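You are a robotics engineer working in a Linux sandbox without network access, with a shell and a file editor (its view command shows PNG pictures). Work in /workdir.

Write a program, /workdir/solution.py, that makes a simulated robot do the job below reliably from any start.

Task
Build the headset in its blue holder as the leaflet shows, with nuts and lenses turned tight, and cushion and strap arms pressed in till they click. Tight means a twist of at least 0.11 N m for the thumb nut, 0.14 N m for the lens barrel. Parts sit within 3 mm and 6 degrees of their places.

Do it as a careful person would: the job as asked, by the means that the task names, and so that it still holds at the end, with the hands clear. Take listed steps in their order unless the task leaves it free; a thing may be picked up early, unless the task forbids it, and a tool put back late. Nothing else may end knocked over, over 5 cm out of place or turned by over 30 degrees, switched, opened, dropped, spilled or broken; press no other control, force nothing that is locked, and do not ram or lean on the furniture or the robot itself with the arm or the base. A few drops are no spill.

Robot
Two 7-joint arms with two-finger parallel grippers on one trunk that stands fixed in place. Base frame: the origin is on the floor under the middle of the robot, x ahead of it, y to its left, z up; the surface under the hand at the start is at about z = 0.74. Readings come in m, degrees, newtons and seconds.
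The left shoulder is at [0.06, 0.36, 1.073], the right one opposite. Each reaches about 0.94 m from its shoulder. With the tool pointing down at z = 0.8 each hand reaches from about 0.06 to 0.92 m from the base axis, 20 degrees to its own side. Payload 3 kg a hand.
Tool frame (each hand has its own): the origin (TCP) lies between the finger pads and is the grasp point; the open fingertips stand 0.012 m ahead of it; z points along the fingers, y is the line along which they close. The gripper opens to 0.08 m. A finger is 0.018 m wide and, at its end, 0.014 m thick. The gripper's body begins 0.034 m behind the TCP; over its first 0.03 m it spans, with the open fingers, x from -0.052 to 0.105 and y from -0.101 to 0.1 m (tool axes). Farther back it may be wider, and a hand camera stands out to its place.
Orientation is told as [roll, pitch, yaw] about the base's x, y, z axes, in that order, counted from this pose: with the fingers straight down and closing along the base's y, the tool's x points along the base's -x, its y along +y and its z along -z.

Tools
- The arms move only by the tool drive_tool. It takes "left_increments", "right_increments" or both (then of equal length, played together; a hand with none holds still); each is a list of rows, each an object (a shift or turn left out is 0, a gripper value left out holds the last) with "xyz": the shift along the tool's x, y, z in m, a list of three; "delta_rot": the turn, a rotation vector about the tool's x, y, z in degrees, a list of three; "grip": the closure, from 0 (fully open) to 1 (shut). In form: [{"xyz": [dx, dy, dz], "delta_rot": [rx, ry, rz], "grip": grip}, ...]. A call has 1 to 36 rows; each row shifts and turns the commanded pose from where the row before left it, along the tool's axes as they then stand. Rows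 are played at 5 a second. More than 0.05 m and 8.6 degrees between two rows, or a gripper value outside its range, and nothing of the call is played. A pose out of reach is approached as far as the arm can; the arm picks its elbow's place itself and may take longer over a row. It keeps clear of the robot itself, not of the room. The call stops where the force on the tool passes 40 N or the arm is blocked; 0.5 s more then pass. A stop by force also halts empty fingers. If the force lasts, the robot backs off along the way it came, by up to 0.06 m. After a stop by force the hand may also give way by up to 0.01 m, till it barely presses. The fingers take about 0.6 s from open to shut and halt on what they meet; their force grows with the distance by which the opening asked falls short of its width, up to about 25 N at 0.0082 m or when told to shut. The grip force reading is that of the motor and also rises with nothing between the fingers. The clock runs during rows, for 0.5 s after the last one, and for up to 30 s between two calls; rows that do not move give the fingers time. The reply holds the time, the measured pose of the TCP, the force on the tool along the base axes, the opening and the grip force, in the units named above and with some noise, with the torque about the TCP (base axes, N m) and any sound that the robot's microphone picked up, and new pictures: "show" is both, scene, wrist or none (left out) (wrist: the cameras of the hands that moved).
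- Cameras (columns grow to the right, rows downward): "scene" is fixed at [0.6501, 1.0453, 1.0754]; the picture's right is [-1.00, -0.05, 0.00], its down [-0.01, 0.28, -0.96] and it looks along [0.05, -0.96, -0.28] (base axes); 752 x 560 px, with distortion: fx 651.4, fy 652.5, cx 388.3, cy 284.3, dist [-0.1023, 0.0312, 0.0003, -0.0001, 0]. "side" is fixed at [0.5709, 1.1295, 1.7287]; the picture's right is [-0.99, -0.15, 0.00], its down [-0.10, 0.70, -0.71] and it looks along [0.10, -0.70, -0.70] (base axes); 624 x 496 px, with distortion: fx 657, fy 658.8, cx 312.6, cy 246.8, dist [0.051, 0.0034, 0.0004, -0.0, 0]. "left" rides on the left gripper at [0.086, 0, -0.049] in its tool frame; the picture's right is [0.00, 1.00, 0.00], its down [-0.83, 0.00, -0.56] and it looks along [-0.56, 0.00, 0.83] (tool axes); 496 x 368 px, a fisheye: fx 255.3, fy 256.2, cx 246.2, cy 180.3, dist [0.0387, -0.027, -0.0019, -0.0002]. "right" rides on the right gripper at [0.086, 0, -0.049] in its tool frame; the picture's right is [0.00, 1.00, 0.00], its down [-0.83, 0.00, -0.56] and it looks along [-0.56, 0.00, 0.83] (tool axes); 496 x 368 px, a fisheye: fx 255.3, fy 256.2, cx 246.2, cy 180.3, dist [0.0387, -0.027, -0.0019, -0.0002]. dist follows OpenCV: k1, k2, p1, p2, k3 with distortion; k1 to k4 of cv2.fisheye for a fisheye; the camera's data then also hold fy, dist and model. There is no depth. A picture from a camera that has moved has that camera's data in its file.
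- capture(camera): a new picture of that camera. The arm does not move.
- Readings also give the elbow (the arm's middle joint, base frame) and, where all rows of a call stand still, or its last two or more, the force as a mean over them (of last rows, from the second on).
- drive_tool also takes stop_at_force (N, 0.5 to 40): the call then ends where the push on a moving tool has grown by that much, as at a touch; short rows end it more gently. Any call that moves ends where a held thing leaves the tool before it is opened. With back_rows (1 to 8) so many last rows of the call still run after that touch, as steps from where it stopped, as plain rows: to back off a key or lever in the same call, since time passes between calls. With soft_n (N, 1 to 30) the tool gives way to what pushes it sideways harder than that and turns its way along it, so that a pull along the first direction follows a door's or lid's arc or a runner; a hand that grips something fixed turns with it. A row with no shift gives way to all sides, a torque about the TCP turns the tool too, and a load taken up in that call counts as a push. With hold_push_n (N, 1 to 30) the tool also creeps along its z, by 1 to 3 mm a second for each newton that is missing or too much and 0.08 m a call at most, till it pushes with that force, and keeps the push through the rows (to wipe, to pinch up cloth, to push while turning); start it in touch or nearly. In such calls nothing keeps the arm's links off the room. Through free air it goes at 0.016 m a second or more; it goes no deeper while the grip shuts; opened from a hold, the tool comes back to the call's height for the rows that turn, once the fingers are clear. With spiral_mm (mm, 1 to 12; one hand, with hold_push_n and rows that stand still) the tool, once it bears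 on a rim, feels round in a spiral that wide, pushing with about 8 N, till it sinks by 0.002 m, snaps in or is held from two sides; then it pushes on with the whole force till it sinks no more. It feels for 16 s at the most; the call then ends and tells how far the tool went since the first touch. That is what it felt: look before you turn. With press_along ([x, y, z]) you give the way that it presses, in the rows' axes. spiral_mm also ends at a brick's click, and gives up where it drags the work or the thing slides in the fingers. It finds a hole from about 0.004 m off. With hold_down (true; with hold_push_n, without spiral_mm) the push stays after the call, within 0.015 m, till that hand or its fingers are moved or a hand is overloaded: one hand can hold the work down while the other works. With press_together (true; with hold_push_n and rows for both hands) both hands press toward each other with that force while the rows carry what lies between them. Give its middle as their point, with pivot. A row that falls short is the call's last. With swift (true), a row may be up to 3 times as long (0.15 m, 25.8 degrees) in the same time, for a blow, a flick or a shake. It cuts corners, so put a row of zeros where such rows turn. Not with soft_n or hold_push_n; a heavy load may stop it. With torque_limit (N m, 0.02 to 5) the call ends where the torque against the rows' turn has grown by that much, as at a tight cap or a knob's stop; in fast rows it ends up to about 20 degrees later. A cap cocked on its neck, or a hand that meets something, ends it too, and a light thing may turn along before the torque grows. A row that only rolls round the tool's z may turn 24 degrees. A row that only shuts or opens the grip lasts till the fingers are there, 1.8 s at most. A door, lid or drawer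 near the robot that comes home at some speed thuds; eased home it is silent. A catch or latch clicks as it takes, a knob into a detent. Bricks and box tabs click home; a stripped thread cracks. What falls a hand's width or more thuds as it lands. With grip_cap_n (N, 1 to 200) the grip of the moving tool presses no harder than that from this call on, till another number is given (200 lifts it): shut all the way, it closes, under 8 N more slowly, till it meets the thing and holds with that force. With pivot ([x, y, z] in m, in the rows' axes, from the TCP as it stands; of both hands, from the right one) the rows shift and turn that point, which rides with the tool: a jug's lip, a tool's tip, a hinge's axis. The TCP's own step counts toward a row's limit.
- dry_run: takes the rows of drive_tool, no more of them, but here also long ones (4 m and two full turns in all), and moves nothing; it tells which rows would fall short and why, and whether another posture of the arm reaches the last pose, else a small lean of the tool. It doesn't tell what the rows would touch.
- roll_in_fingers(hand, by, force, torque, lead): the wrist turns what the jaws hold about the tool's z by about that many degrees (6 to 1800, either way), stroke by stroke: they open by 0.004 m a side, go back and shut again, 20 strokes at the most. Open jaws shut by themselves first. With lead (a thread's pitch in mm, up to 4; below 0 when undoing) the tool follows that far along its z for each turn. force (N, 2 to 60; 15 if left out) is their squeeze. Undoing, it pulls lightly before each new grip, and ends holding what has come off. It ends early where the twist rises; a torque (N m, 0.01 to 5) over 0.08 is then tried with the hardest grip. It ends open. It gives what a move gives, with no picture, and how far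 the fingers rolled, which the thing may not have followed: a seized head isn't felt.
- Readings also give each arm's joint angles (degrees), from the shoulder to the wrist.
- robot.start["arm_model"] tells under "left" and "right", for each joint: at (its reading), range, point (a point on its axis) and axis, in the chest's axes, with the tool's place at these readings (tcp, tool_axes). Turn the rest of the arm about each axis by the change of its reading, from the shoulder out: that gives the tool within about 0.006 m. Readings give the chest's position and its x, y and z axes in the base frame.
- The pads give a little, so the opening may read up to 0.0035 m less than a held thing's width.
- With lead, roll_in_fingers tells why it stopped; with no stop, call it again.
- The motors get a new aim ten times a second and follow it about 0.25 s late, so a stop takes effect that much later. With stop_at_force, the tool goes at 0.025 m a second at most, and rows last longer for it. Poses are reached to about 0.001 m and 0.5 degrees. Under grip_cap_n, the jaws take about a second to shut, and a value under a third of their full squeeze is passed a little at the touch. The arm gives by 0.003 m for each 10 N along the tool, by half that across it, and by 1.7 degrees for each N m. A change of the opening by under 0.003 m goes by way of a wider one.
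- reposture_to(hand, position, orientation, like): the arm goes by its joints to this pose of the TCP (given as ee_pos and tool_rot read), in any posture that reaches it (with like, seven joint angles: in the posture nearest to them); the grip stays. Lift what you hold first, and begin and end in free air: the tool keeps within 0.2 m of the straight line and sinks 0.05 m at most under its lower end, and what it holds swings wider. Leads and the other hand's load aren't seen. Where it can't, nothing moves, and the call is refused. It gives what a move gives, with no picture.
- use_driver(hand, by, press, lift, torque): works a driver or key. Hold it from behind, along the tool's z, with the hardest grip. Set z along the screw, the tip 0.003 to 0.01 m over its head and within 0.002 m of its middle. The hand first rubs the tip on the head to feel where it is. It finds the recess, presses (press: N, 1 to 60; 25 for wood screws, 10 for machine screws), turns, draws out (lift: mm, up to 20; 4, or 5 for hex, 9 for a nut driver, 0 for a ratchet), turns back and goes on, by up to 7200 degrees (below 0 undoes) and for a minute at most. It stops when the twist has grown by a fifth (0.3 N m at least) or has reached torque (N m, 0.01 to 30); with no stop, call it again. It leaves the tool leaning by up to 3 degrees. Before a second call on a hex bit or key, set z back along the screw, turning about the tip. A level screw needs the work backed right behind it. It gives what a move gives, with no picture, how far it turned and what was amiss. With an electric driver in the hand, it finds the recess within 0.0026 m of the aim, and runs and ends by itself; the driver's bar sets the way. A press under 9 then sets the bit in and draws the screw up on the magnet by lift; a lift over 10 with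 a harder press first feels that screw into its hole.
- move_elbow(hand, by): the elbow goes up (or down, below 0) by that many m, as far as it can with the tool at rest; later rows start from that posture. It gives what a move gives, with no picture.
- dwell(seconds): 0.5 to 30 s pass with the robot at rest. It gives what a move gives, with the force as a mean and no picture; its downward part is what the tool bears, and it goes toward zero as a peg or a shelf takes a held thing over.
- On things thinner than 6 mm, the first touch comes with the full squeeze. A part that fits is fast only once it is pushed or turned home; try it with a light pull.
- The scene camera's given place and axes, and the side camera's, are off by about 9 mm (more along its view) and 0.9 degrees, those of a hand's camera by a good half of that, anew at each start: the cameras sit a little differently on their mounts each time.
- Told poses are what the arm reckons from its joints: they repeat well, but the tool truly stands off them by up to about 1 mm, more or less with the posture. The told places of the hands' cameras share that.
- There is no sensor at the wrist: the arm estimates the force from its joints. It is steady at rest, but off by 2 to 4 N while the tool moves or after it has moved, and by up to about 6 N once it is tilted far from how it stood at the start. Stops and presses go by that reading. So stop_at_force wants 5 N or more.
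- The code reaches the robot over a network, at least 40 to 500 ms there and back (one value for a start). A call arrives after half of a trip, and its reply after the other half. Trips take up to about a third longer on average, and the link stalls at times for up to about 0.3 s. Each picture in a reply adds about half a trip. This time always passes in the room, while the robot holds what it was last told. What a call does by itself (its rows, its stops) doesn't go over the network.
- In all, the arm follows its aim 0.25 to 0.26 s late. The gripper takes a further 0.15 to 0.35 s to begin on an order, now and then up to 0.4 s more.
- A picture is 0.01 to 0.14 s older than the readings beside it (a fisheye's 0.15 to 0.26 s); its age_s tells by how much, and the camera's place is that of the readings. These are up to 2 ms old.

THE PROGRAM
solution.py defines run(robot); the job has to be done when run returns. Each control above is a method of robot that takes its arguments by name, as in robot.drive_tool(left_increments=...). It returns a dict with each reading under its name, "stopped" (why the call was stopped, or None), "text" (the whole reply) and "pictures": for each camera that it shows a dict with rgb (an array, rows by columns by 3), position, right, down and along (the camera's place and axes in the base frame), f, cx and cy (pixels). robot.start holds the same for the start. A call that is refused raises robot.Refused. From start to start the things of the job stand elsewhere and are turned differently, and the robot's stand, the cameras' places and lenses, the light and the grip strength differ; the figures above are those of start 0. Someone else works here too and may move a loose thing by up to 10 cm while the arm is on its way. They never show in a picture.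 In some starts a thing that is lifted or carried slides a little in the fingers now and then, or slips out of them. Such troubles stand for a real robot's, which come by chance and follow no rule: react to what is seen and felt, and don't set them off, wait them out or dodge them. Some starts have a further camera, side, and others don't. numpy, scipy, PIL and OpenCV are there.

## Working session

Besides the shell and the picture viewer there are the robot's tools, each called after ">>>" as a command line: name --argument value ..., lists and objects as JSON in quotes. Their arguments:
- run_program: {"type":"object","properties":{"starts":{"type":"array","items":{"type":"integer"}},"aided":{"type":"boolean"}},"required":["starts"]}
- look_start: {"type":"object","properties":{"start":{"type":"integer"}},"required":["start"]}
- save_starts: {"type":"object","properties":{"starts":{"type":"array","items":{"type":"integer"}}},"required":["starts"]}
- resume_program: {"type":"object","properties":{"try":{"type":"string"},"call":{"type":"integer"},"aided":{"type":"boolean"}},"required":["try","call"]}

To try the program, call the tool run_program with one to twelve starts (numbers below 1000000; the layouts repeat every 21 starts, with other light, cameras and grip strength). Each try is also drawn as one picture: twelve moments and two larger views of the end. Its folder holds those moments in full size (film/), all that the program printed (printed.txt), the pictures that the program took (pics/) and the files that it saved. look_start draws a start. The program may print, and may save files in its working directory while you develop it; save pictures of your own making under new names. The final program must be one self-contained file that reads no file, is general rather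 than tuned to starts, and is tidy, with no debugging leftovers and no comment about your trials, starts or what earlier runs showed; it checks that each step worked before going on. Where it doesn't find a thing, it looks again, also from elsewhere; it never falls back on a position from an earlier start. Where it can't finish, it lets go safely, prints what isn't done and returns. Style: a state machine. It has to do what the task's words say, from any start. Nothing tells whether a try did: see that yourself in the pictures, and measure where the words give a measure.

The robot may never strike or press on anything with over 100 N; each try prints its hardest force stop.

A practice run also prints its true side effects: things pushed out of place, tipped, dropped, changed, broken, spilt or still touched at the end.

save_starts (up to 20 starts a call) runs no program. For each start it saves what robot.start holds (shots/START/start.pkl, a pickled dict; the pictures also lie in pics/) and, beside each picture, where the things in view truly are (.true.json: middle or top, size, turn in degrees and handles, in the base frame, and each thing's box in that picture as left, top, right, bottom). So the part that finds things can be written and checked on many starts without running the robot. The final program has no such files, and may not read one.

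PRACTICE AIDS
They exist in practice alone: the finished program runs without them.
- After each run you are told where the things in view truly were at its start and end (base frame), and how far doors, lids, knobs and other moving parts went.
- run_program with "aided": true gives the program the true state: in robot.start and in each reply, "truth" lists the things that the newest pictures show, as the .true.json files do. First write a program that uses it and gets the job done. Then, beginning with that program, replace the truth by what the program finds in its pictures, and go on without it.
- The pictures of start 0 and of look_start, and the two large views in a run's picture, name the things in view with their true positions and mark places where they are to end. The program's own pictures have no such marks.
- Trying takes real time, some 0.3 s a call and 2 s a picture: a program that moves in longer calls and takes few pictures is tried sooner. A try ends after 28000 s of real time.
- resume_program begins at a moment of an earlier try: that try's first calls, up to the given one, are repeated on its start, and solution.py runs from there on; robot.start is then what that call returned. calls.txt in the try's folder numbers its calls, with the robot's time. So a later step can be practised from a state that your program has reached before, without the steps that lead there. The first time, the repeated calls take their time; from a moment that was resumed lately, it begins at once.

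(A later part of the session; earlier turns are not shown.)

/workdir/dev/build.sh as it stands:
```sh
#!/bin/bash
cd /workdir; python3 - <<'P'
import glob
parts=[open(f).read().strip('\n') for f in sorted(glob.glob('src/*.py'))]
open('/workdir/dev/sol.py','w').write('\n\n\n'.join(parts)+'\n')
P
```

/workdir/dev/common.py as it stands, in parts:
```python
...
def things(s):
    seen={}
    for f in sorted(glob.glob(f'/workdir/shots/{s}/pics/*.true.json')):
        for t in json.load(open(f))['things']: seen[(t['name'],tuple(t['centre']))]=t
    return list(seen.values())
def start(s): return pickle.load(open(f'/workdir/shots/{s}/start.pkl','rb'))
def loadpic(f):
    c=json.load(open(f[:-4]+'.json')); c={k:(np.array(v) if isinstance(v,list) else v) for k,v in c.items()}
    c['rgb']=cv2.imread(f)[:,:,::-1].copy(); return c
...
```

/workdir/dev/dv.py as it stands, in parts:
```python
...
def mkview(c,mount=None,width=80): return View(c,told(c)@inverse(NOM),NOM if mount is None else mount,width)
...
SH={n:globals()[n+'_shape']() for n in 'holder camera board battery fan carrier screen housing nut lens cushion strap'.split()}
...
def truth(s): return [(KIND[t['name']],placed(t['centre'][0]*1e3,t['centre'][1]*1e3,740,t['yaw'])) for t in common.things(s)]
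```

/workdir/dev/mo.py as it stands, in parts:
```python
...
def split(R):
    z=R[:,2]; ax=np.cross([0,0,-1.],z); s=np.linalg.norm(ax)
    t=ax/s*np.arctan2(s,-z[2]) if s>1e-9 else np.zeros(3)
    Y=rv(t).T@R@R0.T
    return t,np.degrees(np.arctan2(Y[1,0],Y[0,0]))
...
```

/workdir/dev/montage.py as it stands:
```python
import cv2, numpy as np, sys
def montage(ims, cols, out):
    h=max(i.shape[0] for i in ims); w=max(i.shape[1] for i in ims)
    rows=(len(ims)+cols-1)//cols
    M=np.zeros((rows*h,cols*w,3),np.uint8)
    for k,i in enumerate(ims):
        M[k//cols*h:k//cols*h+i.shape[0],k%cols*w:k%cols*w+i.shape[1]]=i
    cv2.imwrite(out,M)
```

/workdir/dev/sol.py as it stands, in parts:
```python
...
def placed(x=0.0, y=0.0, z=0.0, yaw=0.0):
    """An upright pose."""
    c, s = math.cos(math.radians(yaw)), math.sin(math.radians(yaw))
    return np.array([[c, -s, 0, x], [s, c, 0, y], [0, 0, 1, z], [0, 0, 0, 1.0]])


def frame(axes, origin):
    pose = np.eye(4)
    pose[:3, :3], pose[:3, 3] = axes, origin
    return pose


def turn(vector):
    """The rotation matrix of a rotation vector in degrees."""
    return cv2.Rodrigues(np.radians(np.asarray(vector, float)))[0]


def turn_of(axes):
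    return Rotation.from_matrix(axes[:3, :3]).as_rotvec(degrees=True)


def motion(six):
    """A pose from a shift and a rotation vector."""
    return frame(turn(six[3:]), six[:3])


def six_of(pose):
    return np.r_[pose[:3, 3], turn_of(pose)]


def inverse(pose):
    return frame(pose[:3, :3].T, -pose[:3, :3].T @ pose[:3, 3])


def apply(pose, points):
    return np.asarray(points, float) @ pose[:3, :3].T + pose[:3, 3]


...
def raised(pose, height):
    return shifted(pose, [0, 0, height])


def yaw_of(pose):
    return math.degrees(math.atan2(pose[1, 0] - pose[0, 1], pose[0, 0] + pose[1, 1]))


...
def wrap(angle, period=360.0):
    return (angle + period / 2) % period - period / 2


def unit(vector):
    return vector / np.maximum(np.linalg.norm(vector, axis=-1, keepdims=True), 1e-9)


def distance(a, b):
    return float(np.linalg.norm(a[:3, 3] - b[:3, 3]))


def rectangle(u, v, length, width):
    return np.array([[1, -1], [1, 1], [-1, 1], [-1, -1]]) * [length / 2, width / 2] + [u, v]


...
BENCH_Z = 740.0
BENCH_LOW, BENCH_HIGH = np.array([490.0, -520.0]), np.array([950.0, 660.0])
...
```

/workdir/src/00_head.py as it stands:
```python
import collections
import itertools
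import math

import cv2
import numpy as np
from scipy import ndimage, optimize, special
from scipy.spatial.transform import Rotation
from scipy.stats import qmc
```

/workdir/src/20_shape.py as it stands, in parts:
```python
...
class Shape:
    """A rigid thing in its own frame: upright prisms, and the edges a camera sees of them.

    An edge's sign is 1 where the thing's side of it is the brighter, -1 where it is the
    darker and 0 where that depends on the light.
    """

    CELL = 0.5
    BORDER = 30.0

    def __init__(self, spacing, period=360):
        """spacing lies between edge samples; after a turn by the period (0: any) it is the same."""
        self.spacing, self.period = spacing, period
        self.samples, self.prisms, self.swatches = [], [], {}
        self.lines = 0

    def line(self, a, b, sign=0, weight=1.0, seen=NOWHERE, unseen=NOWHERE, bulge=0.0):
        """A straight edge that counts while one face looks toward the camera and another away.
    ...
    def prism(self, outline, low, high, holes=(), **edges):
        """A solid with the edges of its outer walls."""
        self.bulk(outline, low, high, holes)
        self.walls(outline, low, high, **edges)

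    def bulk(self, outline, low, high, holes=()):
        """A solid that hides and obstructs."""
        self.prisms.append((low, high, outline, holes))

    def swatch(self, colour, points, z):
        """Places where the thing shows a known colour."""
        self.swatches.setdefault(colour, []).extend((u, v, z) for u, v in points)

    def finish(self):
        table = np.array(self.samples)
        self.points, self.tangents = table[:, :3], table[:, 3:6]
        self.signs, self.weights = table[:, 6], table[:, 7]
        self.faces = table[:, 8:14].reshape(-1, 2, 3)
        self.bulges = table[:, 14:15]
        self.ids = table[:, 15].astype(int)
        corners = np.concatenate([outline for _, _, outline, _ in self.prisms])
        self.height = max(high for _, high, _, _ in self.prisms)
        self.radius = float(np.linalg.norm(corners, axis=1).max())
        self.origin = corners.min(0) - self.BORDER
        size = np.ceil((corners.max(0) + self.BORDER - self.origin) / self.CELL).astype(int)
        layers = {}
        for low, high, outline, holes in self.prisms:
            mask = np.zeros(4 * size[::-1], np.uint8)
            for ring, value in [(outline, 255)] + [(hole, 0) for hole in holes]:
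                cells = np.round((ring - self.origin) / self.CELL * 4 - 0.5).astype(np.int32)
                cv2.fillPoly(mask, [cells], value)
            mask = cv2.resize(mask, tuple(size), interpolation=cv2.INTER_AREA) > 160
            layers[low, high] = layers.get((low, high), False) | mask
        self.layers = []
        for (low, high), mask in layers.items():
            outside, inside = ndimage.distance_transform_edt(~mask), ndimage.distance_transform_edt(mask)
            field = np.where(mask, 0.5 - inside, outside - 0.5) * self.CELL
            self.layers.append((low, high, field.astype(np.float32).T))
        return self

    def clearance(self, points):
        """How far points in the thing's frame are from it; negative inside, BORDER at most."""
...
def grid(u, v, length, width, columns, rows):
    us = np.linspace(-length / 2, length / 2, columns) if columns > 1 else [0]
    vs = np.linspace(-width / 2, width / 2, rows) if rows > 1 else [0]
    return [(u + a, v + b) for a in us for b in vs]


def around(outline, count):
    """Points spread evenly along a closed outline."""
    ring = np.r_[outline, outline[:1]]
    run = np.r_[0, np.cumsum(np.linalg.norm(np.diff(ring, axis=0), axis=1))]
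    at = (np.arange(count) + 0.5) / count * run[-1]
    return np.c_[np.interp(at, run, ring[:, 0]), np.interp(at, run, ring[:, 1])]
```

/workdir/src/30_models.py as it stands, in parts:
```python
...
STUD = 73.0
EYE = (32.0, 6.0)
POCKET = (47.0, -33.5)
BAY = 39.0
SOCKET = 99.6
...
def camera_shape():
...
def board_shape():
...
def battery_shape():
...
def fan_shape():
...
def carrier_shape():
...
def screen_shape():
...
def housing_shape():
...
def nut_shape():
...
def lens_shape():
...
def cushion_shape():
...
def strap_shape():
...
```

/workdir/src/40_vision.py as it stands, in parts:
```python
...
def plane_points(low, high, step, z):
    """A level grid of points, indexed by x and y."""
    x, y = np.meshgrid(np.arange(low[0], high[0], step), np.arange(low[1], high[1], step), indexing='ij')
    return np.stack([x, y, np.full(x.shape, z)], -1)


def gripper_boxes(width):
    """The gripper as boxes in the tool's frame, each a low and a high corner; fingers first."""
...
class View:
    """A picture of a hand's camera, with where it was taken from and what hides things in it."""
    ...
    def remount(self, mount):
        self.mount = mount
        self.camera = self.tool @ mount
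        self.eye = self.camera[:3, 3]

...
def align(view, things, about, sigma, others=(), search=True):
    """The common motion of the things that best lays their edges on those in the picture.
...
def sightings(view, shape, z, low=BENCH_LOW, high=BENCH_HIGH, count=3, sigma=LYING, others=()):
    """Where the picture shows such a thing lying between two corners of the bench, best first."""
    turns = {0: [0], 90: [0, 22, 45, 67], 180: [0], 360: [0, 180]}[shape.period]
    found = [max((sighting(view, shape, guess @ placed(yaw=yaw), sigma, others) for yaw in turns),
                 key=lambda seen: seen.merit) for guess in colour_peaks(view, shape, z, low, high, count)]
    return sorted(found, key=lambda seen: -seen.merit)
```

View /workdir/v/a.png

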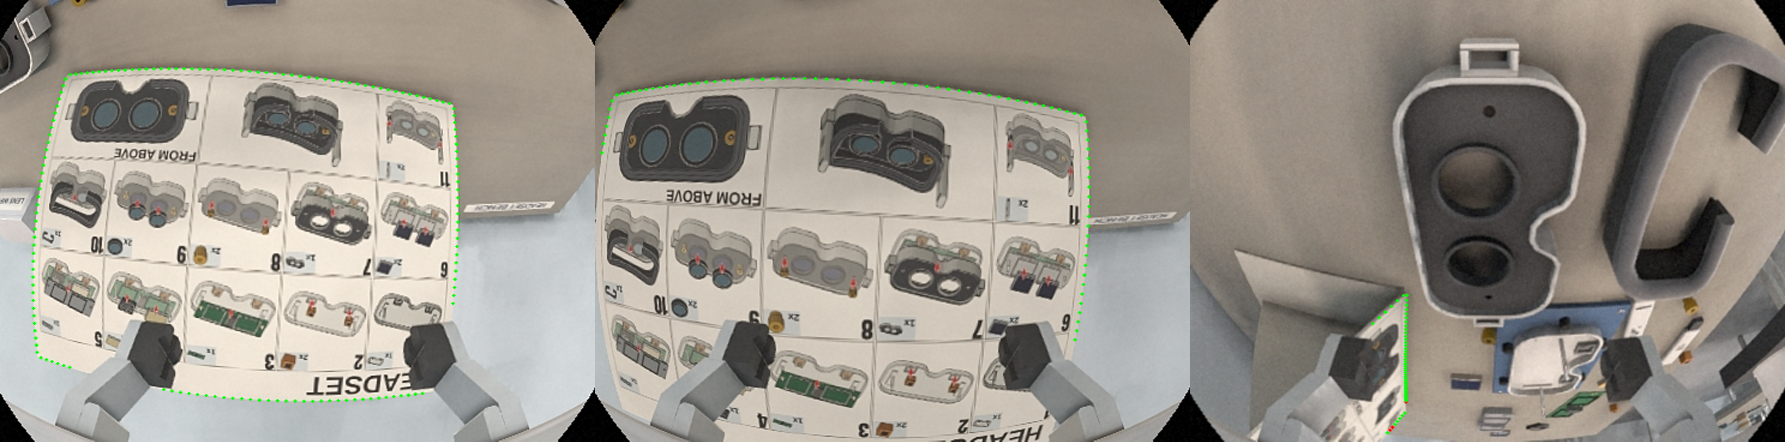

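```bash
cd /workdir
python3 - <<'E'
p='src/20_shape.py'; s=open(p).read()
s=s.replace('''    CELL = 0.5
    BORDER''','''    BORDER''')
s=s.replace("def __init__(self, spacing, period=360):","def __init__(self, spacing, period=360, cell=0.5):").replace("self.spacing, self.period = spacing, period","self.spacing, self.period, self.cell = spacing, period, cell").replace("self.CELL","self.cell")
open(p,'w').write(s)
p='src/30_models.py'; s=open(p).read()
s+='''

LEAN = frame(turn([60, 0, 0]), [0, 0, 5])


def leaflet_shape():
    """The leaflet as it is seen, from the middle of its foot."""
    shape = Shape(8.0, cell=2.0)
    corners = apply(LEAN, [(-209, 0, 0), (209, 0, 0), (209, 299, 0), (-209, 299, 0)])
    for a, b in zip(corners, np.roll(corners, -1, 0)):
        shape.line(a, b, 1)
    shape.bulk(rectangle(0, 30, 400, 10), 0, 5)
    for up, us in (6, np.linspace(-200, 200, 21)), (40, (-202, -60, 202)), (80, (-202, -60, 202)):
        _, v, z = apply(LEAN, [0, up, 0])
        shape.swatch('white', [(u, v) for u in us], z)
    shape.swatch('bench', grid(0, -12, 440, 0, 16, 1) + grid(0, 15, 450, 20, 2, 3), 0)
    return shape.finish()


def stand_shape():
    """The room that the leaflet and its stand take up, in the plane of the sheet."""
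    shape = Shape(100.0, cell=2.0)
    shape.prism(rectangle(0, 145, 430, 320), -120, 2)
    return shape.finish()
'''
open(p,'w').write(s)
E
cat > src/35_parts.py <<'E'
# ---------------------------------------------------------------- the parts and their places

DOWN = np.diag([-1.0, 1.0, -1.0])
FINGER_TIP, FINGER_HALF = 12.0, 9.0
TILTS = (-20, -10, 0, 10, 20, 30, 40, 50)

# The tool's pose in a part's frame, the width between the pads, and what speaks against it.
Grasp = collections.namedtuple('Grasp', 'pose width tilt cost')


def pinches(spots, yaws, width, floors, tilts=TILTS, best_tilt=15, cost=0.0):
    """Grasps across a part at each spot, closing direction, fingertip height and lean of the tool."""
    grasps = []
    for (u, v), yaw, floor, tilt in itertools.product(spots, yaws, floors, tilts):
        c, s = math.cos(math.radians(tilt)), math.sin(math.radians(tilt))
        tool = frame(turn([0, tilt, 0]) @ DOWN, [7 * s, 0, floor + FINGER_TIP * c + FINGER_HALF * abs(s)])
        extra = abs(tilt - best_tilt) / 30 + 0.15 * (floor - floors[0])
        grasps.append(Grasp(placed(u, v, 0, yaw) @ tool, width, tilt, cost + extra))
    return grasps


class Kind:
    """What parts of one sort share. hover is how far over its seat such a part is lined up."""

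    def __init__(self, name, shape, grasps, hover, fastening=None, torque=None):
        self.name, self.shape, self.grasps = name, shape, grasps
        self.hover, self.fastening, self.torque = hover, fastening, torque


class Place:
    """A place in the headset: the kind of part it takes, and its seat on an earlier place."""

    def __init__(self, name, kind, base, seat):
        self.name, self.kind, self.base, self.seat = name, kind, base, seat
        self.filled = None

    def pose(self):
        """Where its part sits or is to sit, in the holder's frame."""
        if self.filled is not None:
            return self.filled
        return self.seat if self.base is None else self.base.pose() @ self.seat


def leaflet_places():
    """The places of the headset in the order of the leaflet."""
    middle, lengthwise, crosswise = [(0, 0)], (90, 270), (0, 180)
    square, any_way = lengthwise + crosswise, range(0, 360, 15)
    camera = Kind('camera module', camera_shape(), pinches(middle, square, 16, (7, 11)), 14)
    board = Kind('main board', board_shape(), pinches(middle, lengthwise, 16, (4.5, 6)), 49)
    battery = Kind('battery', battery_shape(),
                   pinches([(-11, 0), (11, 0)], crosswise, 36, (4.7,), cost=0.2)
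                   + pinches(middle, crosswise, 36, (4.7,)) + pinches(middle, lengthwise, 48, (4.7,)), 9)
    fan = Kind('fan', fan_shape(),
               pinches([(-11, 0), (11, 0)], crosswise, 40, (4.7,), cost=0.3) + pinches(middle, square, 40, (4.7,)), 9)
    carrier = Kind('screen carrier', carrier_shape(),
                   pinches(middle, crosswise, 56, (8,))
                   + pinches([(-20, 0), (20, 0)], crosswise, 56, (8,), cost=2.0), 47)
    screen = Kind('eye screen', screen_shape(), pinches(middle, square, 44, (5,)), 9)
    housing = Kind('visor housing', housing_shape(), pinches([(0, EYE[1])], lengthwise, 26, (24,), best_tilt=0), 24)
    nut = Kind('thumb nut', nut_shape(), pinches(middle, any_way, 16, (8,), best_tilt=0), 17, 'screw', 0.16)
    lens = Kind('lens barrel', lens_shape(), pinches(middle, any_way, 49.5, (11.5,), best_tilt=0), 14, 'screw', 0.2)
    cushion = Kind('face cushion', cushion_shape(), pinches([(0, 41)], crosswise, 13, (15,), best_tilt=0), 24, 'click')
    strap = Kind('strap arm', strap_shape(),
                 pinches([(20, 0), (30, 0), (40, 0)], (0,), 24.5, (2,), (40, 45, 50), best_tilt=45)
                 + pinches([(5, 0)], crosswise, 24.5, (3,), (0, 20), best_tilt=0), 26, 'click')

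    sides = (('left', -1), ('right', 1))
    places = [Place(f'{name} camera module', camera, None, placed(side * POCKET[0], POCKET[1], 11))
              for name, side in sides]
    on_board = Place('main board', board, None, placed(0, EYE[1], 15))
    on_carrier = Place('screen carrier', carrier, None, placed(0, EYE[1], 17))
    on_housing = Place('visor housing', housing, None, placed(0, 0, 21))
    places += [on_board, Place('fan', fan, on_board, placed(BAY, 0, 2)),
               Place('battery', battery, on_board, placed(-BAY, 0, 2)), on_carrier]
    places += [Place(f'{name} eye screen', screen, on_carrier, placed(side * EYE[0], 0, 15)) for name, side in sides]
    places += [on_housing]
    places += [Place(f'{name} thumb nut', nut, None, placed(side * STUD, 0, 47.5)) for name, side in sides]
    places += [Place(f'{name} lens barrel', lens, on_housing, placed(side * EYE[0], EYE[1], 24.2))
               for name, side in sides]
    places += [Place('face cushion', cushion, on_housing, placed(0, 0, 28.6))]
    upright = frame(turn([0, -90, 0]), [-SOCKET + 5.6, 0, 70])
    places += [Place(f'{name} strap arm', strap, on_housing, placed(yaw=90 + 90 * side) @ upright)
               for name, side in sides]
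    return places
E
cat > src/50_arm.py <<'E'
# ---------------------------------------------------------------- the arms

MOUNT = frame(np.stack([(0, 1, 0), unit(np.array([-0.8267, 0, -0.5626])), unit(np.array([-0.5626, 0, 0.8267]))], 1),
              [86, 0, -49])
WRIST = 207.0
WIDEST = 80.0
STILL = {'xyz': [0, 0, 0]}


def swing_and_twist(pose):
    """A tool's attitude as the lean of its axis from straight down, and the turn before that lean."""
    axis = np.cross([0, 0, -1.0], pose[:3, 2])
    swing = unit(axis) * math.degrees(math.atan2(np.linalg.norm(axis), -pose[2, 2]))
    return swing, yaw_of(turn(swing).T @ pose[:3, :3] @ DOWN)


def attitude(swing, twist):
    return turn(swing) @ turn([0, 0, twist]) @ DOWN


def closure(opening):
    return float(np.clip(1 - opening / WIDEST, 0, 1))


def straight(start, end, step, turn_step=6.0):
    """Poses along the straight way between two poses, without the first."""
    spin = turn_of(start[:3, :3].T @ end[:3, :3])
    count = max(1, math.ceil(distance(start, end) / step), math.ceil(np.linalg.norm(spin) / turn_step))
    return [frame(start[:3, :3] @ turn(spin * s), start[:3, 3] * (1 - s) + end[:3, 3] * s)
            for s in np.arange(1, count + 1) / count]


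class Arm:
    """One arm with its gripper and camera. Both arms share the newest readings."""

    def __init__(self, robot, hand, readings):
        self.robot, self.hand, self.readings = robot, hand, readings
        self.side = 1 if hand == 'left' else -1
        self.shoulder = np.array(readings['chest position']) * 1000 + [60, self.side * 360, 0]
        self.rest = frame(DOWN, [400, self.side * 470, 1010])
        self.mount = MOUNT

    @property
    def pose(self):
        axes = Rotation.from_euler('xyz', self.readings[self.hand + '_tool_rot'], degrees=True).as_matrix()
        return frame(axes @ DOWN, np.array(self.readings[self.hand + '_ee_pos']) * 1000)

    @property
    def width(self):
        return self.readings[self.hand + '_width'] * 1000

    @property
    def force(self):
        return np.array(self.readings[self.hand + '_ft_force'])

    def spare_reach(self, pose):
        """How much farther the wrist could be from the shoulder."""
        way = self.shoulder - apply(pose, [0, 0, -WRIST])
        along = way @ pose[:3, 2]
        return 719 - math.hypot(along, math.sqrt(max(way @ way - along * along, 0)) - 88)

    def twist(self, pose):
        """The tool's turn about its axis, and how far that is from the middle of the wrist's range."""
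        x, y, _ = apply(pose, [0, 0, -WRIST]) - self.shoulder
        middle = math.degrees(math.atan2(y, x)) - self.side * 45
        off = wrap(swing_and_twist(pose)[1] - middle)
        return middle + off, off

    def spare_twist(self, pose):
        return 164 - abs(self.twist(pose)[1])

    def arc(self, start, end, step=35.0):
        """Poses from one pose to another that keep the wrist in its range and on a straight way."""
        swings = np.array([swing_and_twist(pose)[0] for pose in (start, end)])
        twists = np.array([self.twist(pose)[0] for pose in (start, end)])
        wrists = np.array([apply(pose, [0, 0, -WRIST]) for pose in (start, end)])
        turning = abs(twists[1] - twists[0]) + np.linalg.norm(swings[1] - swings[0])
        count = max(1, math.ceil((distance(start, end) + 1.5 * np.linalg.norm(swings[1] - swings[0])) / step),
                    math.ceil(turning / 7.5))
        poses = []
        for s in np.arange(1, count + 1) / count:
            mix = np.array([1 - s, s])
            axes = attitude(mix @ swings, mix @ twists)
            x, y, _ = mix @ wrists + WRIST * axes[:, 2]
            poses.append(frame(axes, [x, y, mix @ [start[2, 3], end[2, 3]]]))
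        return poses

    def call(self, control, **arguments):
        reply = getattr(self.robot, control)(**arguments)
        self.readings.update(reply)
        return reply

    def rows(self, poses):
        steps = [six_of(inverse(a) @ b) for a, b in itertools.pairwise([self.pose] + list(poses))]
        return [{'xyz': (step[:3] / 1000).tolist(), 'delta_rot': step[3:].tolist()} for step in steps]

    def play(self, rows, **options):
        """Plays any number of rows; tells why they were cut short, or None."""
        for first in range(0, len(rows), 36):
            reply = self.call('drive_tool', **{self.hand + '_increments': rows[first:first + 36]}, **options)
            if reply['stopped'] or 'out of reach' in reply['text']:
                return reply['stopped'] or 'out of reach'
        return None

    def follow(self, poses, opening=None, **options):
        rows = self.rows(poses) + [STILL]
        if opening is not None:
            rows[0]['grip'] = closure(opening)
        return self.play(rows, **options)

    def move(self, pose, step=15.0, **options):
        return self.follow(straight(self.pose, pose, step), **options)

    def settle(self, pose):
        """Takes out what is left of a move's error."""
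        for _ in range(3):
            error = six_of(inverse(self.pose) @ pose)
            if np.linalg.norm(error[:3]) < 0.3 and np.linalg.norm(error[3:]) < 0.2:
                break
            self.move(pose)

    def set_opening(self, opening):
        self.play([{'grip': closure(opening)}, STILL])

    def view(self, picture):
        told = Rotation.from_matrix(np.stack([picture[axis] for axis in ('right', 'down', 'along')], 1))
        return View(picture, frame(told.as_matrix() @ MOUNT[:3, :3].T, self.pose[:3, 3]), self.mount, self.width)

    def look(self):
        return self.view(self.robot.capture(camera=self.hand)['pictures'][self.hand])

    def viewpoint(self, target, yaw, tilt, gap):
        """The tool's pose that has the target in the middle of the picture, a gap from the camera."""
        axes = turn([0, 0, yaw]) @ turn([0, tilt, 0]) @ DOWN
        return frame(axes, target - axes @ apply(MOUNT, [0, 0, gap]))


def calibrate(arm, views, shape, guess):
    """Sets the camera's true mount from views of one thing on the bench; gives that thing's pose."""
    pose, doubt = guess, np.array([4, 4, 4, 0.5, 0.5, 1.5])
    wobble = np.diag(np.array([0.3, 0.3, 0.3, 0.06, 0.06, 0.06]) ** 2)
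    for sigma in doubt, doubt / 3, doubt / 3:
        seen = []
        for view in views:
            view.remount(arm.mount)
            fit = align(view, [(shape, pose)], pose, sigma)
            if fit.support > 0.45:
                weight = np.linalg.inv(np.linalg.inv(fit.information + 1e-3 * np.eye(6)) + wobble)
                seen.append((view.tool, inverse(view.camera) @ fit.change @ pose, np.linalg.cholesky(weight).T))
        if len(seen) < 3:
            return None
        level = placed(*pose[:2, 3], BENCH_Z, yaw_of(pose))

        def errors(x):
            mount, back = MOUNT @ motion(x[:6]), inverse(level @ motion(x[6:]))
            return np.concatenate([root @ six_of(back @ tool @ mount @ there) for tool, there, root in seen]
                                  + [x / [6, 6, 6, 0.7, 0.7, 0.7, 20, 20, 0.4, 0.08, 0.08, 5]])

        x = optimize.least_squares(errors, np.zeros(12), loss='soft_l1', f_scale=2.0).x
        arm.mount, pose = MOUNT @ motion(x[:6]), level @ motion(x[6:])
    for view in views:
        view.remount(arm.mount)
    return placed(*pose[:2, 3], BENCH_Z, yaw_of(pose))
E
cat > src/60_planning.py <<'E'
# ---------------------------------------------------------------- planning

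BACK_OF_BENCH = 1050.0
LOOK_HEIGHT = 45.0
RELEASE_GAP = 5.0

# An arm with a grasp, how wide its fingers come, and what speaks against it.
Hold = collections.namedtuple('Hold', 'cost arm grasp opening')
# A hold that takes a part to a goal, which is its seat or a free spot on the way there.
Plan = collections.namedtuple('Plan', 'cost arm grasp opening goal final')


def box_points(low, high, spacing):
    """Points on the surface of a box."""
    axes = [np.linspace(a, b, max(2, math.ceil((b - a) / spacing) + 1)) for a, b in zip(low, high)]
    points = np.stack(np.meshgrid(*axes), -1).reshape(-1, 3)
    return points[np.any((points == low) | (points == high), 1)]


@functools.cache
def gripper_balls(opening):
    """The gripper and wrist as small balls in the tool's frame: their middles and radii."""
    boxes = gripper_boxes(opening)
    fingers = np.concatenate([box_points(low, high, 4.6) for low, high in boxes[:8]])
    body = np.concatenate([box_points(low, high, 12) for low, high in boxes[8:]])
    wrist = box_points(np.array([-45, -45, -200]), np.array([45, 45, -110]), 30)
    radii = np.repeat([0.0, 5.0, 15.0], [len(fingers), len(body), len(wrist)])
    return np.concatenate([fingers, body, wrist]), radii


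def solid_points(shape):
    """Points along the edges of a thing's solids."""
    points = []
    for low, high, outline, _ in shape.prisms:
        length = np.linalg.norm(np.roll(outline, -1, 0) - outline, axis=1).sum()
        ring = np.r_[outline[::max(1, len(outline) // 8)], around(outline, math.ceil(length / 6))]
        points += [np.c_[ring, np.full(len(ring), z)] for z in (low, high)]
    return np.concatenate(points)


def room(points, radii, things):
    """The least distance from balls to any of the things."""
    least = Shape.BORDER - 15
    for shape, pose in things:
        local = apply(inverse(pose), points)
        near = np.all((local > shape.box[0]) & (local < shape.box[1]), 1)
        if near.any():
            least = min(least, float((shape.clearance(local[near]) - radii[near]).min()))
    return least


def gripper_room(tool, opening, things):
    """The least distance from the gripper to the things, the bench and what stands at its back."""
    points, radii = gripper_balls(round(opening))
    points = apply(tool, points)
    free = np.minimum(points[:, 2] - BENCH_Z + 0.5, BACK_OF_BENCH - points[:, 0]) - radii
    return min(float(free.min()), room(points, radii, things))


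def strain(arm, tool, rise):
    """What it costs an arm to work between a pose and some way over it; infinite if it can't."""
    reach = min(arm.spare_reach(tool), arm.spare_reach(raised(tool, rise)))
    twist = arm.spare_twist(tool)
    if reach < 2 or twist < 10 or tool[2, 2] > -0.55:
        return math.inf
    return max(0, 35 - reach) ** 2 / 300 + max(0, 30 - twist) / 10


def pick_hold(arm, kind, grasp, pose, things):
    """How an arm would take a loose part with a grasp, or None."""
    tool = pose @ grasp.pose
    cost = strain(arm, tool, LOOK_HEIGHT + 25)
    if cost < math.inf:
        for gap, extra in (14, 0.0), (9, 0.5), (5, 1.5):
            opening = min(WIDEST, grasp.width + gap)
            free = gripper_room(tool, opening, things)
            if free >= 1.8 and gripper_room(tool, opening, [(kind.shape, pose)]) >= 0.5:
                return Hold(cost + extra + max(0, 4 - free) * 0.4, arm, grasp, opening)
    return None


def drop_cost(arm, kind, grasp, goal, things, final):
    """What it costs an arm to bring a part to a goal with a grasp and let go; infinite if it can't."""
    tool = goal @ grasp.pose
    cost = strain(arm, tool, kind.hover + 25)
    if final and kind.fastening == 'screw':
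        cost += abs(grasp.tilt) / 2 + max(0, 75 - arm.spare_twist(tool)) / 10
    if cost == math.inf:
        return cost
    free = min(gripper_room(tool, grasp.width + gap, things) for gap in (0, RELEASE_GAP))
    return cost + max(0, 3 - free) * 0.6 if free >= (0.7 if final else 1.8) else math.inf


def equivalents(kind, seat):
    period = kind.shape.period or 15
    return [seat @ placed(yaw=yaw) for yaw in range(0, 360, period)]


def pick_holds(arms, kind, pose, things):
    holds = (pick_hold(arm, kind, grasp, pose, things) for arm in arms for grasp in kind.grasps)
    return sorted((hold for hold in holds if hold), key=lambda hold: hold.cost + hold.grasp.cost)


def direct_plan(holds, kind, seat, things):
    """The best way from the bench straight to the seat, or None."""
    best = None
    for hold in holds:
        if best and hold.cost + hold.grasp.cost >= best.cost:
            break
        for goal in equivalents(kind, seat):
            cost = hold.cost + hold.grasp.cost + drop_cost(hold.arm, kind, hold.grasp, goal, things, True)
            if cost < (best.cost if best else math.inf):
                best = Plan(cost, hold.arm, hold.grasp, hold.opening, goal, True)
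    return best


def free_spots(kind, near, things):
    """Poses on the bench near a point where a part could lie clear of everything, best first."""
    points = solid_points(kind.shape)
    radii = np.zeros(len(points))
    spots = []
    for spot in plane_points((530, -420), (800, 560), 20, BENCH_Z).reshape(-1, 3):
        if room(spot[None] + [0, 0, 2], radii[:1], things) < 14:
            continue
        for yaw in range(0, 360, 30) if kind.shape.period else (0,):
            pose = placed(*spot, yaw)
            if apply(pose, points)[:, 0].min() > BENCH_LOW[0] + 12:
                spots.append((np.linalg.norm(spot[:2] - near), pose))
    for _, pose in sorted(spots, key=lambda spot: spot[0]):
        if room(apply(pose, points), radii, things) >= 12:
            yield pose


def staged_plan(arms, holds, kind, pose, seat, things):
    """The best first leg of a way to the seat over a free spot of the bench, or None."""
    endings = []
    for arm, grasp in itertools.product(arms, kind.grasps):
        goals = equivalents(kind, seat) if kind.shape.period else [seat]
        cost = grasp.cost + min(drop_cost(arm, kind, grasp, goal, things, True) for goal in goals)
        if cost < math.inf:
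            endings.append((cost, arm, grasp))
    endings = sorted(endings, key=lambda ending: ending[0])[:8]
    best, workable = None, 0
    for spot in free_spots(kind, (pose[:2, 3] + seat[:2, 3]) / 2 - [80, 0], things) if holds and endings else ():
        onward = ((cost, pick_hold(arm, kind, grasp, spot, things)) for cost, arm, grasp in endings)
        onward = min((cost + hold.cost for cost, hold in onward if hold), default=math.inf)
        if onward == math.inf:
            continue
        for hold, goal in itertools.product(holds[:10], equivalents(kind, spot)[::1 if kind.shape.period else 4]):
            cost = onward + hold.cost + hold.grasp.cost / 2
            if cost < (best.cost if best else math.inf):
                cost += drop_cost(hold.arm, kind, hold.grasp, goal, things, False)
                if cost < (best.cost if best else math.inf):
                    best = Plan(cost, hold.arm, hold.grasp, hold.opening, goal, False)
        workable += best is not None
        if workable >= 25:
            break
    return best


def plan_move(arms, kind, pose, seat, things):
    """How to move a loose part next, or None if no hand can."""
    holds = pick_holds(arms, kind, pose, things)
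    direct = direct_plan(holds, kind, seat, things)
    if direct and direct.cost < 5:
        return direct
    staged = staged_plan(arms, holds, kind, pose, seat, things)
    return staged if staged and (not direct or staged.cost + 3 < direct.cost) else direct
E
sed -i 's/^import itertools/import functools\nimport itertools/' src/00_head.py
python3 - <<'E'
p='/workdir/src/20_shape.py'; s=open(p).read()
s=s.replace('''        size = np.ceil((corners''','''        bottom = min(low for low, _, _, _ in self.prisms)
        self.box = np.array([[*corners.min(0), bottom], [*corners.max(0), self.height]]) + [[-self.BORDER], [self.BORDER]]
        size = np.ceil((corners''')
open(p,'w').write(s)
E
dev/build.sh; cat > dev/t13.py <<'E'
from dv import *
import time
LF=leaflet_shape(); ST=stand_shape(); out={}
for s in range(21):
    TT=truth(s); T=[(SH[k],p) for k,p in TT]; H=[];L=[]
    for h in 'left','right':
        v=mkview(common.loadpic(f'/workdir/shots/{s}/pics/000_{h}.png'))
        f=align(v,T,v.camera,(4,4,4,.5,.5,.5)); v.remount(inverse(v.tool)@inverse(f.change)@v.camera)
        H+=sightings(v,SH['holder'],740,count=1); L+=sightings(v,LF,740,np.array([860,-200]),np.array([1080,400]),count=1)
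    H=max(H,key=lambda x:x.merit); print(s,'%.2f'%H.merit,six_of(H.pose)[[0,1,5]],[('%.2f'%l.merit,six_of(l.pose)[[0,1,5]]) for l in L])
    out[s]=(H.pose,max(L,key=lambda x:x.merit).pose)
pickle.dump(out,open('/workdir/dev/layouts.pkl','wb'))
E
cd dev; time python3 t13.py
```

```text
0 0.48 [761.09 100.29 -89.81] [('0.08', array([ 884.83,  307.5 , -159.6 ])), ('0.38', array([ 955.52,  177.01, -102.14]))]
1 0.48 [760.76  -0.47 -90.23] [('0.62', array([874.6 , -16.64, -88.8 ])), ('0.28', array([876.08, -10.24, -90.06]))]
2 0.49 [761.74  47.73 -89.71] [('0.20', array([986.64, 241.27, 177.47])), ('0.07', array([ 908.91, -130.06,  -10.85]))]
3 0.50 [760.66 -49.76 -90.15] [('0.11', array([ 971.7 ,  -59.93, -101.06])), ('0.19', array([963.5 , -24.65, -97.2 ]))]
4 0.52 [760.6  -51.46 -90.08] [('0.24', array([1042.49,  146.66,  172.13])), ('0.18', array([ 860.22,  111.28, -144.26]))]
5 0.45 [761.94  -1.79 -89.77] [('0.22', array([948.16, 172.17, 171.33])), ('0.19', array([929.5 , -42.71, -83.76]))]
6 0.60 [761.17  50.62 -90.05] [('0.28', array([1027.11,  303.78, -169.83])), ('0.30', array([950.72,  90.35, -79.94]))]
7 0.37 [760.88  49.78 -89.99] [('0.48', array([964.83,  62.31, -97.43])), ('0.08', array([ 919.71, -143.31,   -0.9 ]))]
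8 0.43 [761.57  98.48 -89.6 ] [('0.55', array([948.  ,  23.36, -91.37])), ('0.07', array([909.09,  36.23, 176.99]))]
9 0.40 [761.73  50.92 -89.57] [('0.08', array([884.54, 155.84, -42.56])), ('0.08', array([ 894.68, -104.81,   -5.12]))]
10 0.57 [761.22 -49.45 -89.8 ] [('0.37', array([1070.49,  138.54,  174.45])), ('0.50', array([947.73, -45.06, -73.61]))]
11 0.53 [761.19   0.48 -90.11] [('0.15', array([944.48, 202.01, 172.3 ])), ('0.06', array([ 961.67,  -51.73, -144.96]))]
12 0.44 [761.2  -49.08 -89.63] [('0.47', array([915.12, -87.17, -85.44])), ('0.27', array([919.39, -77.48, -86.37]))]
13 0.47 [761.17  50.57 -89.91] [('0.06', array([908.88, 119.28, -39.32])), ('0.40', array([969.83,  67.5 , -85.79]))]
14 0.55 [761.58 -51.41 -90.04] [('0.17', array([983.13, 125.06, 173.41])), ('0.07', array([1010.52, -115.  , -157.91]))]
15 0.54 [761.23  50.85 -90.04] [('0.26', array([956.28,  63.92, -94.43])), ('0.37', array([951.5 ,  68.27, -91.08]))]
16 0.53 [761.06 149.18 -89.87] [('0.30', array([ 954.47,  151.56, -102.34]))]
17 0.46 [761.46  51.23 -89.9 ] [('0.50', array([951.58,  42.07, -98.32])), ('0.06', array([ 947.02, -185.72,  -88.13]))]
18 0.45 [761.76 100.99 -89.36] [('0.12', array([877.45, 282.94, 174.27])), ('0.11', array([ 927.91, -165.31,  -92.95]))]
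19 0.52 [760.9  -51.46 -90.19] [('0.32', array([1035.21,  153.85,  176.09])), ('0.20', array([867.06, -27.18, -96.49]))]
20 0.52 [761.15   0.25 -90.11] [('0.10', array([975.8 , 267.45, 179.81])), ('0.15', array([ 912.59, -137.77,    0.47]))]
real	0m20.407s
user	0m34.328s
sys	0m0.376s
```

```bash
cd /workdir/dev && cat > plantest.py <<'E'
from dv import *
import time,sys
LAY=pickle.load(open('/workdir/dev/layouts.pkl','rb')); ST=stand_shape()
NAME={'board':'main board','battery':'battery','fan':'fan','carrier':'screen carrier','housing':'visor housing','camera':'camera module','screen':'eye screen','nut':'thumb nut','lens':'lens barrel','strap':'strap arm','cushion':'face cushion'}
places=leaflet_places(); KS={p.kind.name:p.kind for p in places}
rd={'chest position':[0,0,1.073]}; arms=[Arm(None,h,rd) for h in ('left','right')]
for s in map(int,sys.argv[1:]):
    t0=time.time(); H=placed(761,round(LAY[s][0][1,3]/50)*50,740,-90); loose=[[KS[NAME[k]],p] for k,p in truth(s)]
    fixed=[(SH['holder'],H),(ST,placed(955,H[1,3],740,-90)@LEAN)]; out=[]
    for pl in places:
        seat=H@pl.pose(); txt=''
        for it in range(3):
            C=[(plan_move(arms,pl.kind,l[1],seat,fixed+[(k.shape,p) for k,p in loose if p is not l[1]]),i) for i,l in enumerate(loose) if l[0] is pl.kind]
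            if not any(c[0] for c in C): txt+='NONE'; i=C[0][1]; break
            P,i=min((c for c in C if c[0]),key=lambda c:c[0].cost+(0 if c[0].final else 3))
            txt+='%s%d/%.0f'%(P.arm.hand[0].upper(),P.grasp.tilt,P.cost)
            if P.final: break
            txt+='>'; loose[i][1]=P.goal
        loose.pop(i); fixed.append((pl.kind.shape,seat)); out.append(pl.kind.name.split()[-1][:3]+':'+txt)
    print(s,'y%d'%H[1,3],' '.join(out),'%.0fs'%(time.time()-t0),flush=True)
E
export OMP_NUM_THREADS=1 OPENBLAS_NUM_THREADS=1; (python3 plantest.py 0 1 2 3 4 5 6 7 8 9 10 > /tmp/p1 2>&1 &  python3 plantest.py 11 12 13 14 15 16 17 18 19 20 > /tmp/p2 2>&1; wait); cat /tmp/p1 /tmp/p2
```

```text
0 y100 mod:L20/2 mod:L20/2 boa:L0/1 fan:L0/2 bat:L10/1 car:L10/0 scr:L10/1 scr:L20/3 hou:R30/1 nut:L0/0 nut:NONE bar:R0/0>L0/0 bar:R0/0>L0/0 cus:R0/1>L-10/1 arm:L45/2 arm:NONE 19s
1 y0 mod:L20/2 mod:L20/2 boa:L10/0 fan:R-20/3 bat:L-10/2 car:NONE scr:L-10/2 scr:L-10/4 hou:NONE nut:L0/0 nut:R0/0 bar:L0/3 bar:R0/0 cus:NONE arm:L45/1 arm:NONE 73s
2 y50 mod:L20/2 mod:L20/2 boa:L10/0 fan:R-20/3 bat:L10/2 car:NONE scr:L10/1 scr:L40/4 hou:NONE nut:L0/0 nut:R0/0 bar:L0/0 bar:L0/1 cus:R0/3>L-10/3 arm:L0/1>L45/1 arm:NONE 14s
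3 y-50 mod:L20/2 mod:L20/2 boa:L20/1 fan:R-10/2 bat:L-20/3 car:NONE scr:L-20/2 scr:L30/3>R10/1 hou:R-10/1 nut:R0/3 nut:R0/0 bar:R0/1 bar:R0/0 cus:R-10/3 arm:L45/2 arm:NONE 21s
4 y-50 mod:L20/2 mod:L20/2 boa:L10/2 fan:R10/2 bat:L-20/3 car:L10/5>R-20/1 scr:L-20/2 scr:NONE hou:R-20/1 nut:L0/0 nut:R0/0 bar:R0/1 bar:R0/0 cus:R-10/3 arm:L0/1>L45/1 arm:NONE 18s
5 y0 mod:L20/2 mod:L20/2 boa:L10/0 fan:L10/2>L10/2>R-10/4 bat:L-10/2 car:L-20/1 scr:L-10/2 scr:L40/6>R-10/2 hou:R-10/0 nut:R0/0>L0/0 nut:R10/1>R0/0 bar:L0/0 bar:R0/0 cus:NONE arm:L45/2 arm:NONE 79s
6 y50 mod:L20/2 mod:L20/2 boa:L10/0 fan:L0/3 bat:L10/2 car:L-20/1 scr:L10/1 scr:L-10/2 hou:R-20/1 nut:R0/0>L0/0 nut:R0/0 bar:L0/0 bar:L0/1 cus:R0/3>L-10/3 arm:L45/2 arm:NONE 26s
7 y50 mod:L20/2 mod:L20/2 boa:L10/0 fan:L0/3 bat:L20/2>L10/2 car:L0/1 scr:L10/1 scr:L-10/2 hou:NONE nut:R0/0>L0/0 nut:R40/1>R0/0 bar:R0/0>L0/0 bar:NONE cus:L-10/4 arm:L45/1 arm:NONE 21s
8 y100 mod:L20/2 mod:L20/2 boa:L10/0 fan:L0/2 bat:L10/1 car:NONE scr:L10/1 scr:L0/2 hou:R40/1>L0/0 nut:L0/0 nut:R0/3 bar:L0/0 bar:L0/0 cus:R0/1>L-10/1 arm:L45/2 arm:NONE 17s
9 y50 mod:L20/2 mod:L-20/3 boa:L10/0 fan:R-20/3 bat:L10/2 car:L0/1 scr:L10/1 scr:L30/4 hou:R-10/1>R20/1 nut:L0/0 nut:R0/1 bar:L0/0 bar:R0/3 cus:R0/3>L-10/3 arm:L45/2 arm:NONE 18s
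10 y-50 mod:L20/2 mod:L20/2 boa:L10/3 fan:L10/2>R10/2 bat:L-20/3 car:L-20/2>R-20/2 scr:R-10/2 scr:L10/2>R10/2 hou:NONE nut:R0/3 nut:R0/0 bar:R0/1 bar:R0/0 cus:R20/3 arm:L0/1>L45/1 arm:NONE 21s
11 y0 mod:L20/2 mod:L20/2 boa:L20/0 fan:L10/3>R-20/3 bat:L-10/2 car:L20/1>L-20/1 scr:L-10/2 scr:R-10/2 hou:R0/5 nut:R0/0>L0/0 nut:NONE bar:R0/0>L0/0 bar:R0/0 cus:NONE arm:L0/1>L45/1 arm:NONE 86s
12 y-50 mod:L20/2 mod:L30/5 boa:L20/0 fan:L10/2>R0/2 bat:L-20/3 car:L-20/4 scr:L-20/2 scr:L10/2>R10/1 hou:NONE nut:L0/0 nut:R0/0 bar:R0/1 bar:R0/0 cus:R-10/3 arm:L0/1>L45/1 arm:NONE 21s
13 y50 mod:L20/2 mod:L20/2 boa:L10/0 fan:L0/3 bat:L10/2 car:NONE scr:L10/1 scr:L-10/2 hou:NONE nut:L0/0 nut:R0/0 bar:L0/0 bar:L0/1 cus:R0/3>L-10/3 arm:L0/1>L45/1 arm:NONE 16s
14 y-50 mod:L20/2 mod:L-20/6 boa:L20/0 fan:L10/2>R10/2 bat:L-20/3 car:L-20/3 scr:L-20/2 scr:L10/2>R10/1 hou:R-20/1 nut:R0/3 nut:R0/0 bar:R0/1 bar:R0/0 cus:R-10/3 arm:L0/1>L45/1 arm:NONE 23s
15 y50 mod:L20/2 mod:L20/2 boa:L10/0 fan:L30/5 bat:L10/2 car:NONE scr:L10/1 scr:L-10/2 hou:R20/1 nut:R0/0>L0/0 nut:R0/0 bar:L0/0 bar:L0/1 cus:R0/3>L-10/3 arm:L40/2 arm:NONE 24s
16 y150 mod:L20/2 mod:L20/2 boa:L10/1 fan:L10/2 bat:L20/3 car:L40/2>L10/0 scr:L10/1 scr:L10/1 hou:R40/3 nut:L0/0 nut:L0/0 bar:L0/0 bar:L0/2 cus:R0/1>L-10/1 arm:L45/2 arm:NONE 15s
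17 y50 mod:L20/2 mod:L20/2 boa:L10/0 fan:L0/3 bat:L10/2 car:NONE scr:L10/1 scr:L-10/2 hou:R20/1 nut:L0/0 nut:R0/0 bar:L0/0 bar:R0/3 cus:R0/3>L-10/3 arm:L0/1>L45/1 arm:NONE 19s
18 y100 mod:L20/2 mod:L20/2 boa:L10/0 fan:L0/2 bat:L10/1 car:NONE scr:L10/1 scr:NONE hou:R30/1 nut:L0/0 nut:R0/3 bar:L0/0 bar:L0/0 cus:R0/1>L-10/1 arm:L45/1 arm:NONE 12s
19 y-50 mod:L20/2 mod:L20/2 boa:L20/1 fan:R10/2 bat:L-20/3 car:L-20/6 scr:R-10/2 scr:L10/2>R10/1 hou:R40/1 nut:L0/0 nut:R0/0 bar:R0/1 bar:R0/0 cus:R-10/3 arm:L45/3 arm:NONE 22s
20 y0 mod:L20/2 mod:L20/2 boa:L-10/1 fan:L10/3>R-20/3 bat:L30/5>L-10/2 car:NONE scr:L-10/2 scr:R-20/2 hou:R-20/1 nut:L0/0 nut:R0/0 bar:L0/0 bar:R0/0 cus:NONE arm:L45/1 arm:R40/1 71s
```

```bash
cd /workdir/dev && cat > t14.py <<'E'
exec(open('plantest.py').read().split('for s in map')[0])
def why(s,name,which=0):
    H=placed(761,round(LAY[s][0][1,3]/50)*50,740,-90); i=[p.name for p in places].index(name); pl=places[i]
    later={p.kind.name for p in places[i:]}; loose=[(KS[NAME[k]],p) for k,p in truth(s) if NAME[k] in later]
    fixed=[(SH['holder'],H),(ST,placed(955,H[1,3],740,-90)@LEAN)]+[(p.kind.shape,H@p.pose()) for p in places[:i]]
    for k,p in loose:
        if k is not pl.kind: continue
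        th=fixed+[(q.shape,r) for q,r in loose if r is not p]; hs=pick_holds(arms,k,p,th)
        R=[(round(gripper_room(p@g.pose,g.width+5,th),1),round(gripper_room(p@g.pose,g.width+5,[(k.shape,p)]),1),a.hand[0],g.tilt,round(a.spare_reach(p@g.pose))) for a in arms for g in k.grasps if strain(a,p@g.pose,70)<1e9]
        print(s,name,six_of(p)[[0,1]],round(yaw_of(p)),'holds',len(hs),'reachable',sorted(R)[::-1][:3],'best reach %.0f'%max(a.spare_reach(p@g.pose) for a in arms for g in k.grasps))
    E=[(round(drop_cost(a,pl.kind,g,goal,th,True),1),a.hand[0],g.tilt,round(a.spare_reach(goal@g.pose)),round(a.spare_twist(goal@g.pose)),round(gripper_room(goal@g.pose,g.width+5,th),1)) for a in arms for g in pl.kind.grasps for goal in equivalents(pl.kind,H@pl.pose())[:4]]
    print('   end',sorted(E,key=lambda e:(e[0],-e[3]))[:4])
why(0,'right strap arm'); why(0,'left thumb nut'); why(11,'left thumb nut'); why(7,'left lens barrel'); why(4,'left eye screen'); why(18,'left eye screen'); why(1,'face cushion')
for s in 1,2,3,8,13,15,17,18,20: why(s,'screen carrier')
for s in 1,2,7,10,12,13: why(s,'visor housing')
E
python3 t14.py | grep -v '^   end \[(0\|^   end \[(1\.'
```

```text
0 right strap arm [569.  94.] 93 holds 10 reachable [(3.5, 2.8, 'r', 20, 63), (3.5, 2.8, 'r', 0, 112), (3.5, 2.8, 'l', 20, 183)] best reach 268
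0 right strap arm [670.  33.] -85 holds 0 reachable [(-2.0, 2.5, 'r', 45, 121), (-2.0, 2.5, 'r', 40, 121), (-2.0, -0.9, 'r', 50, 121)] best reach 133
0 left thumb nut [613.  -8.] 79 holds 177 reachable [(8.5, 2.7, 'r', 30, 208), (8.5, 2.7, 'r', 30, 43), (8.5, 2.7, 'r', 0, 142)] best reach 223
0 left thumb nut [835.  25.] -104 holds 0 reachable [(-5.9, 2.6, 'r', 30, 15), (-5.9, 2.4, 'r', 30, 8), (-5.9, 2.4, 'l', 30, 29)] best reach 49
11 left thumb nut [872. -61.] -94 holds 0 reachable [(-5.5, 2.2, 'r', 30, 9), (-6.2, 2.4, 'r', 30, 14), (-6.2, 2.3, 'r', 30, 15)] best reach 30
11 left thumb nut [ 653. -444.] 13 holds 155 reachable [(8.5, 2.7, 'r', 40, 273), (8.5, 2.7, 'r', 30, 239), (8.5, 2.7, 'r', 30, 84)] best reach 274
7 left lens barrel [884. -35.] 168 holds 0 reachable [(-5.9, 1.8, 'r', 40, 5), (-6.4, 2.2, 'r', 40, 7), (-6.4, 2.0, 'r', 40, 8)] best reach 11
7 left lens barrel [ 581. -439.] -134 holds 166 reachable [(12.0, 2.6, 'r', 20, 273), (12.0, 2.6, 'r', 20, 251), (12.0, 2.6, 'r', -20, 273)] best reach 338
4 left eye screen [856.  37.] 83 holds 0 reachable [(-6.4, 2.2, 'l', 30, 18), (-6.8, 2.2, 'l', 40, 30), (-6.8, 2.1, 'l', 50, 34)] best reach 34
4 left eye screen [846. 190.] -170 holds 13 reachable [(5.5, 2.2, 'l', 40, 80), (5.5, 2.2, 'l', 40, 24), (5.5, 2.2, 'l', 30, 68)] best reach 85
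18 left eye screen [860. 147.] -146 holds 0 reachable [(1.3, 2.2, 'l', 20, 10), (-1.0, 2.2, 'l', -20, 16), (-5.8, 2.2, 'l', 40, 33)] best reach 49
18 left eye screen [626. 260.] 41 holds 28 reachable [(5.5, 2.2, 'r', 40, 50), (5.5, 2.2, 'r', 30, 39), (5.5, 2.2, 'r', 20, 19)] best reach 287
1 face cushion [ 692. -369.] -79 holds 8 reachable [(15.0, 2.2, 'r', 20, 134), (15.0, 2.2, 'r', 20, 108), (15.0, 2.2, 'r', 10, 132)] best reach 134
1 screen carrier [920. 334.] -49 holds 0 reachable [] best reach 22
2 screen carrier [878. 144.] -92 holds 0 reachable [] best reach -32
3 screen carrier [879.  68.] 91 holds 0 reachable [] best reach -37
8 screen carrier [939. 378.] 96 holds 0 reachable [] best reach -77
13 screen carrier [878. 303.] 98 holds 0 reachable [] best reach -8
15 screen carrier [877. 290.] 81 holds 0 reachable [] best reach -19
17 screen carrier [871. 289.] -93 holds 0 reachable [] best reach -14
18 screen carrier [876. 446.] -83 holds 0 reachable [] best reach -21
20 screen carrier [858. 231.] 75 holds 0 reachable [] best reach -6
1 visor housing [ 901. -353.] -21 holds 0 reachable [] best reach -10
2 visor housing [ 916. -302.] -148 holds 0 reachable [] best reach -12
7 visor housing [ 910. -320.] 26 holds 0 reachable [] best reach -12
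10 visor housing [ 907. -366.] 173 holds 0 reachable [] best reach -41
12 visor housing [ 932. -403.] 7 holds 0 reachable [] best reach -63
13 visor housing [ 896. -307.] 162 holds 0 reachable [] best reach -4
```

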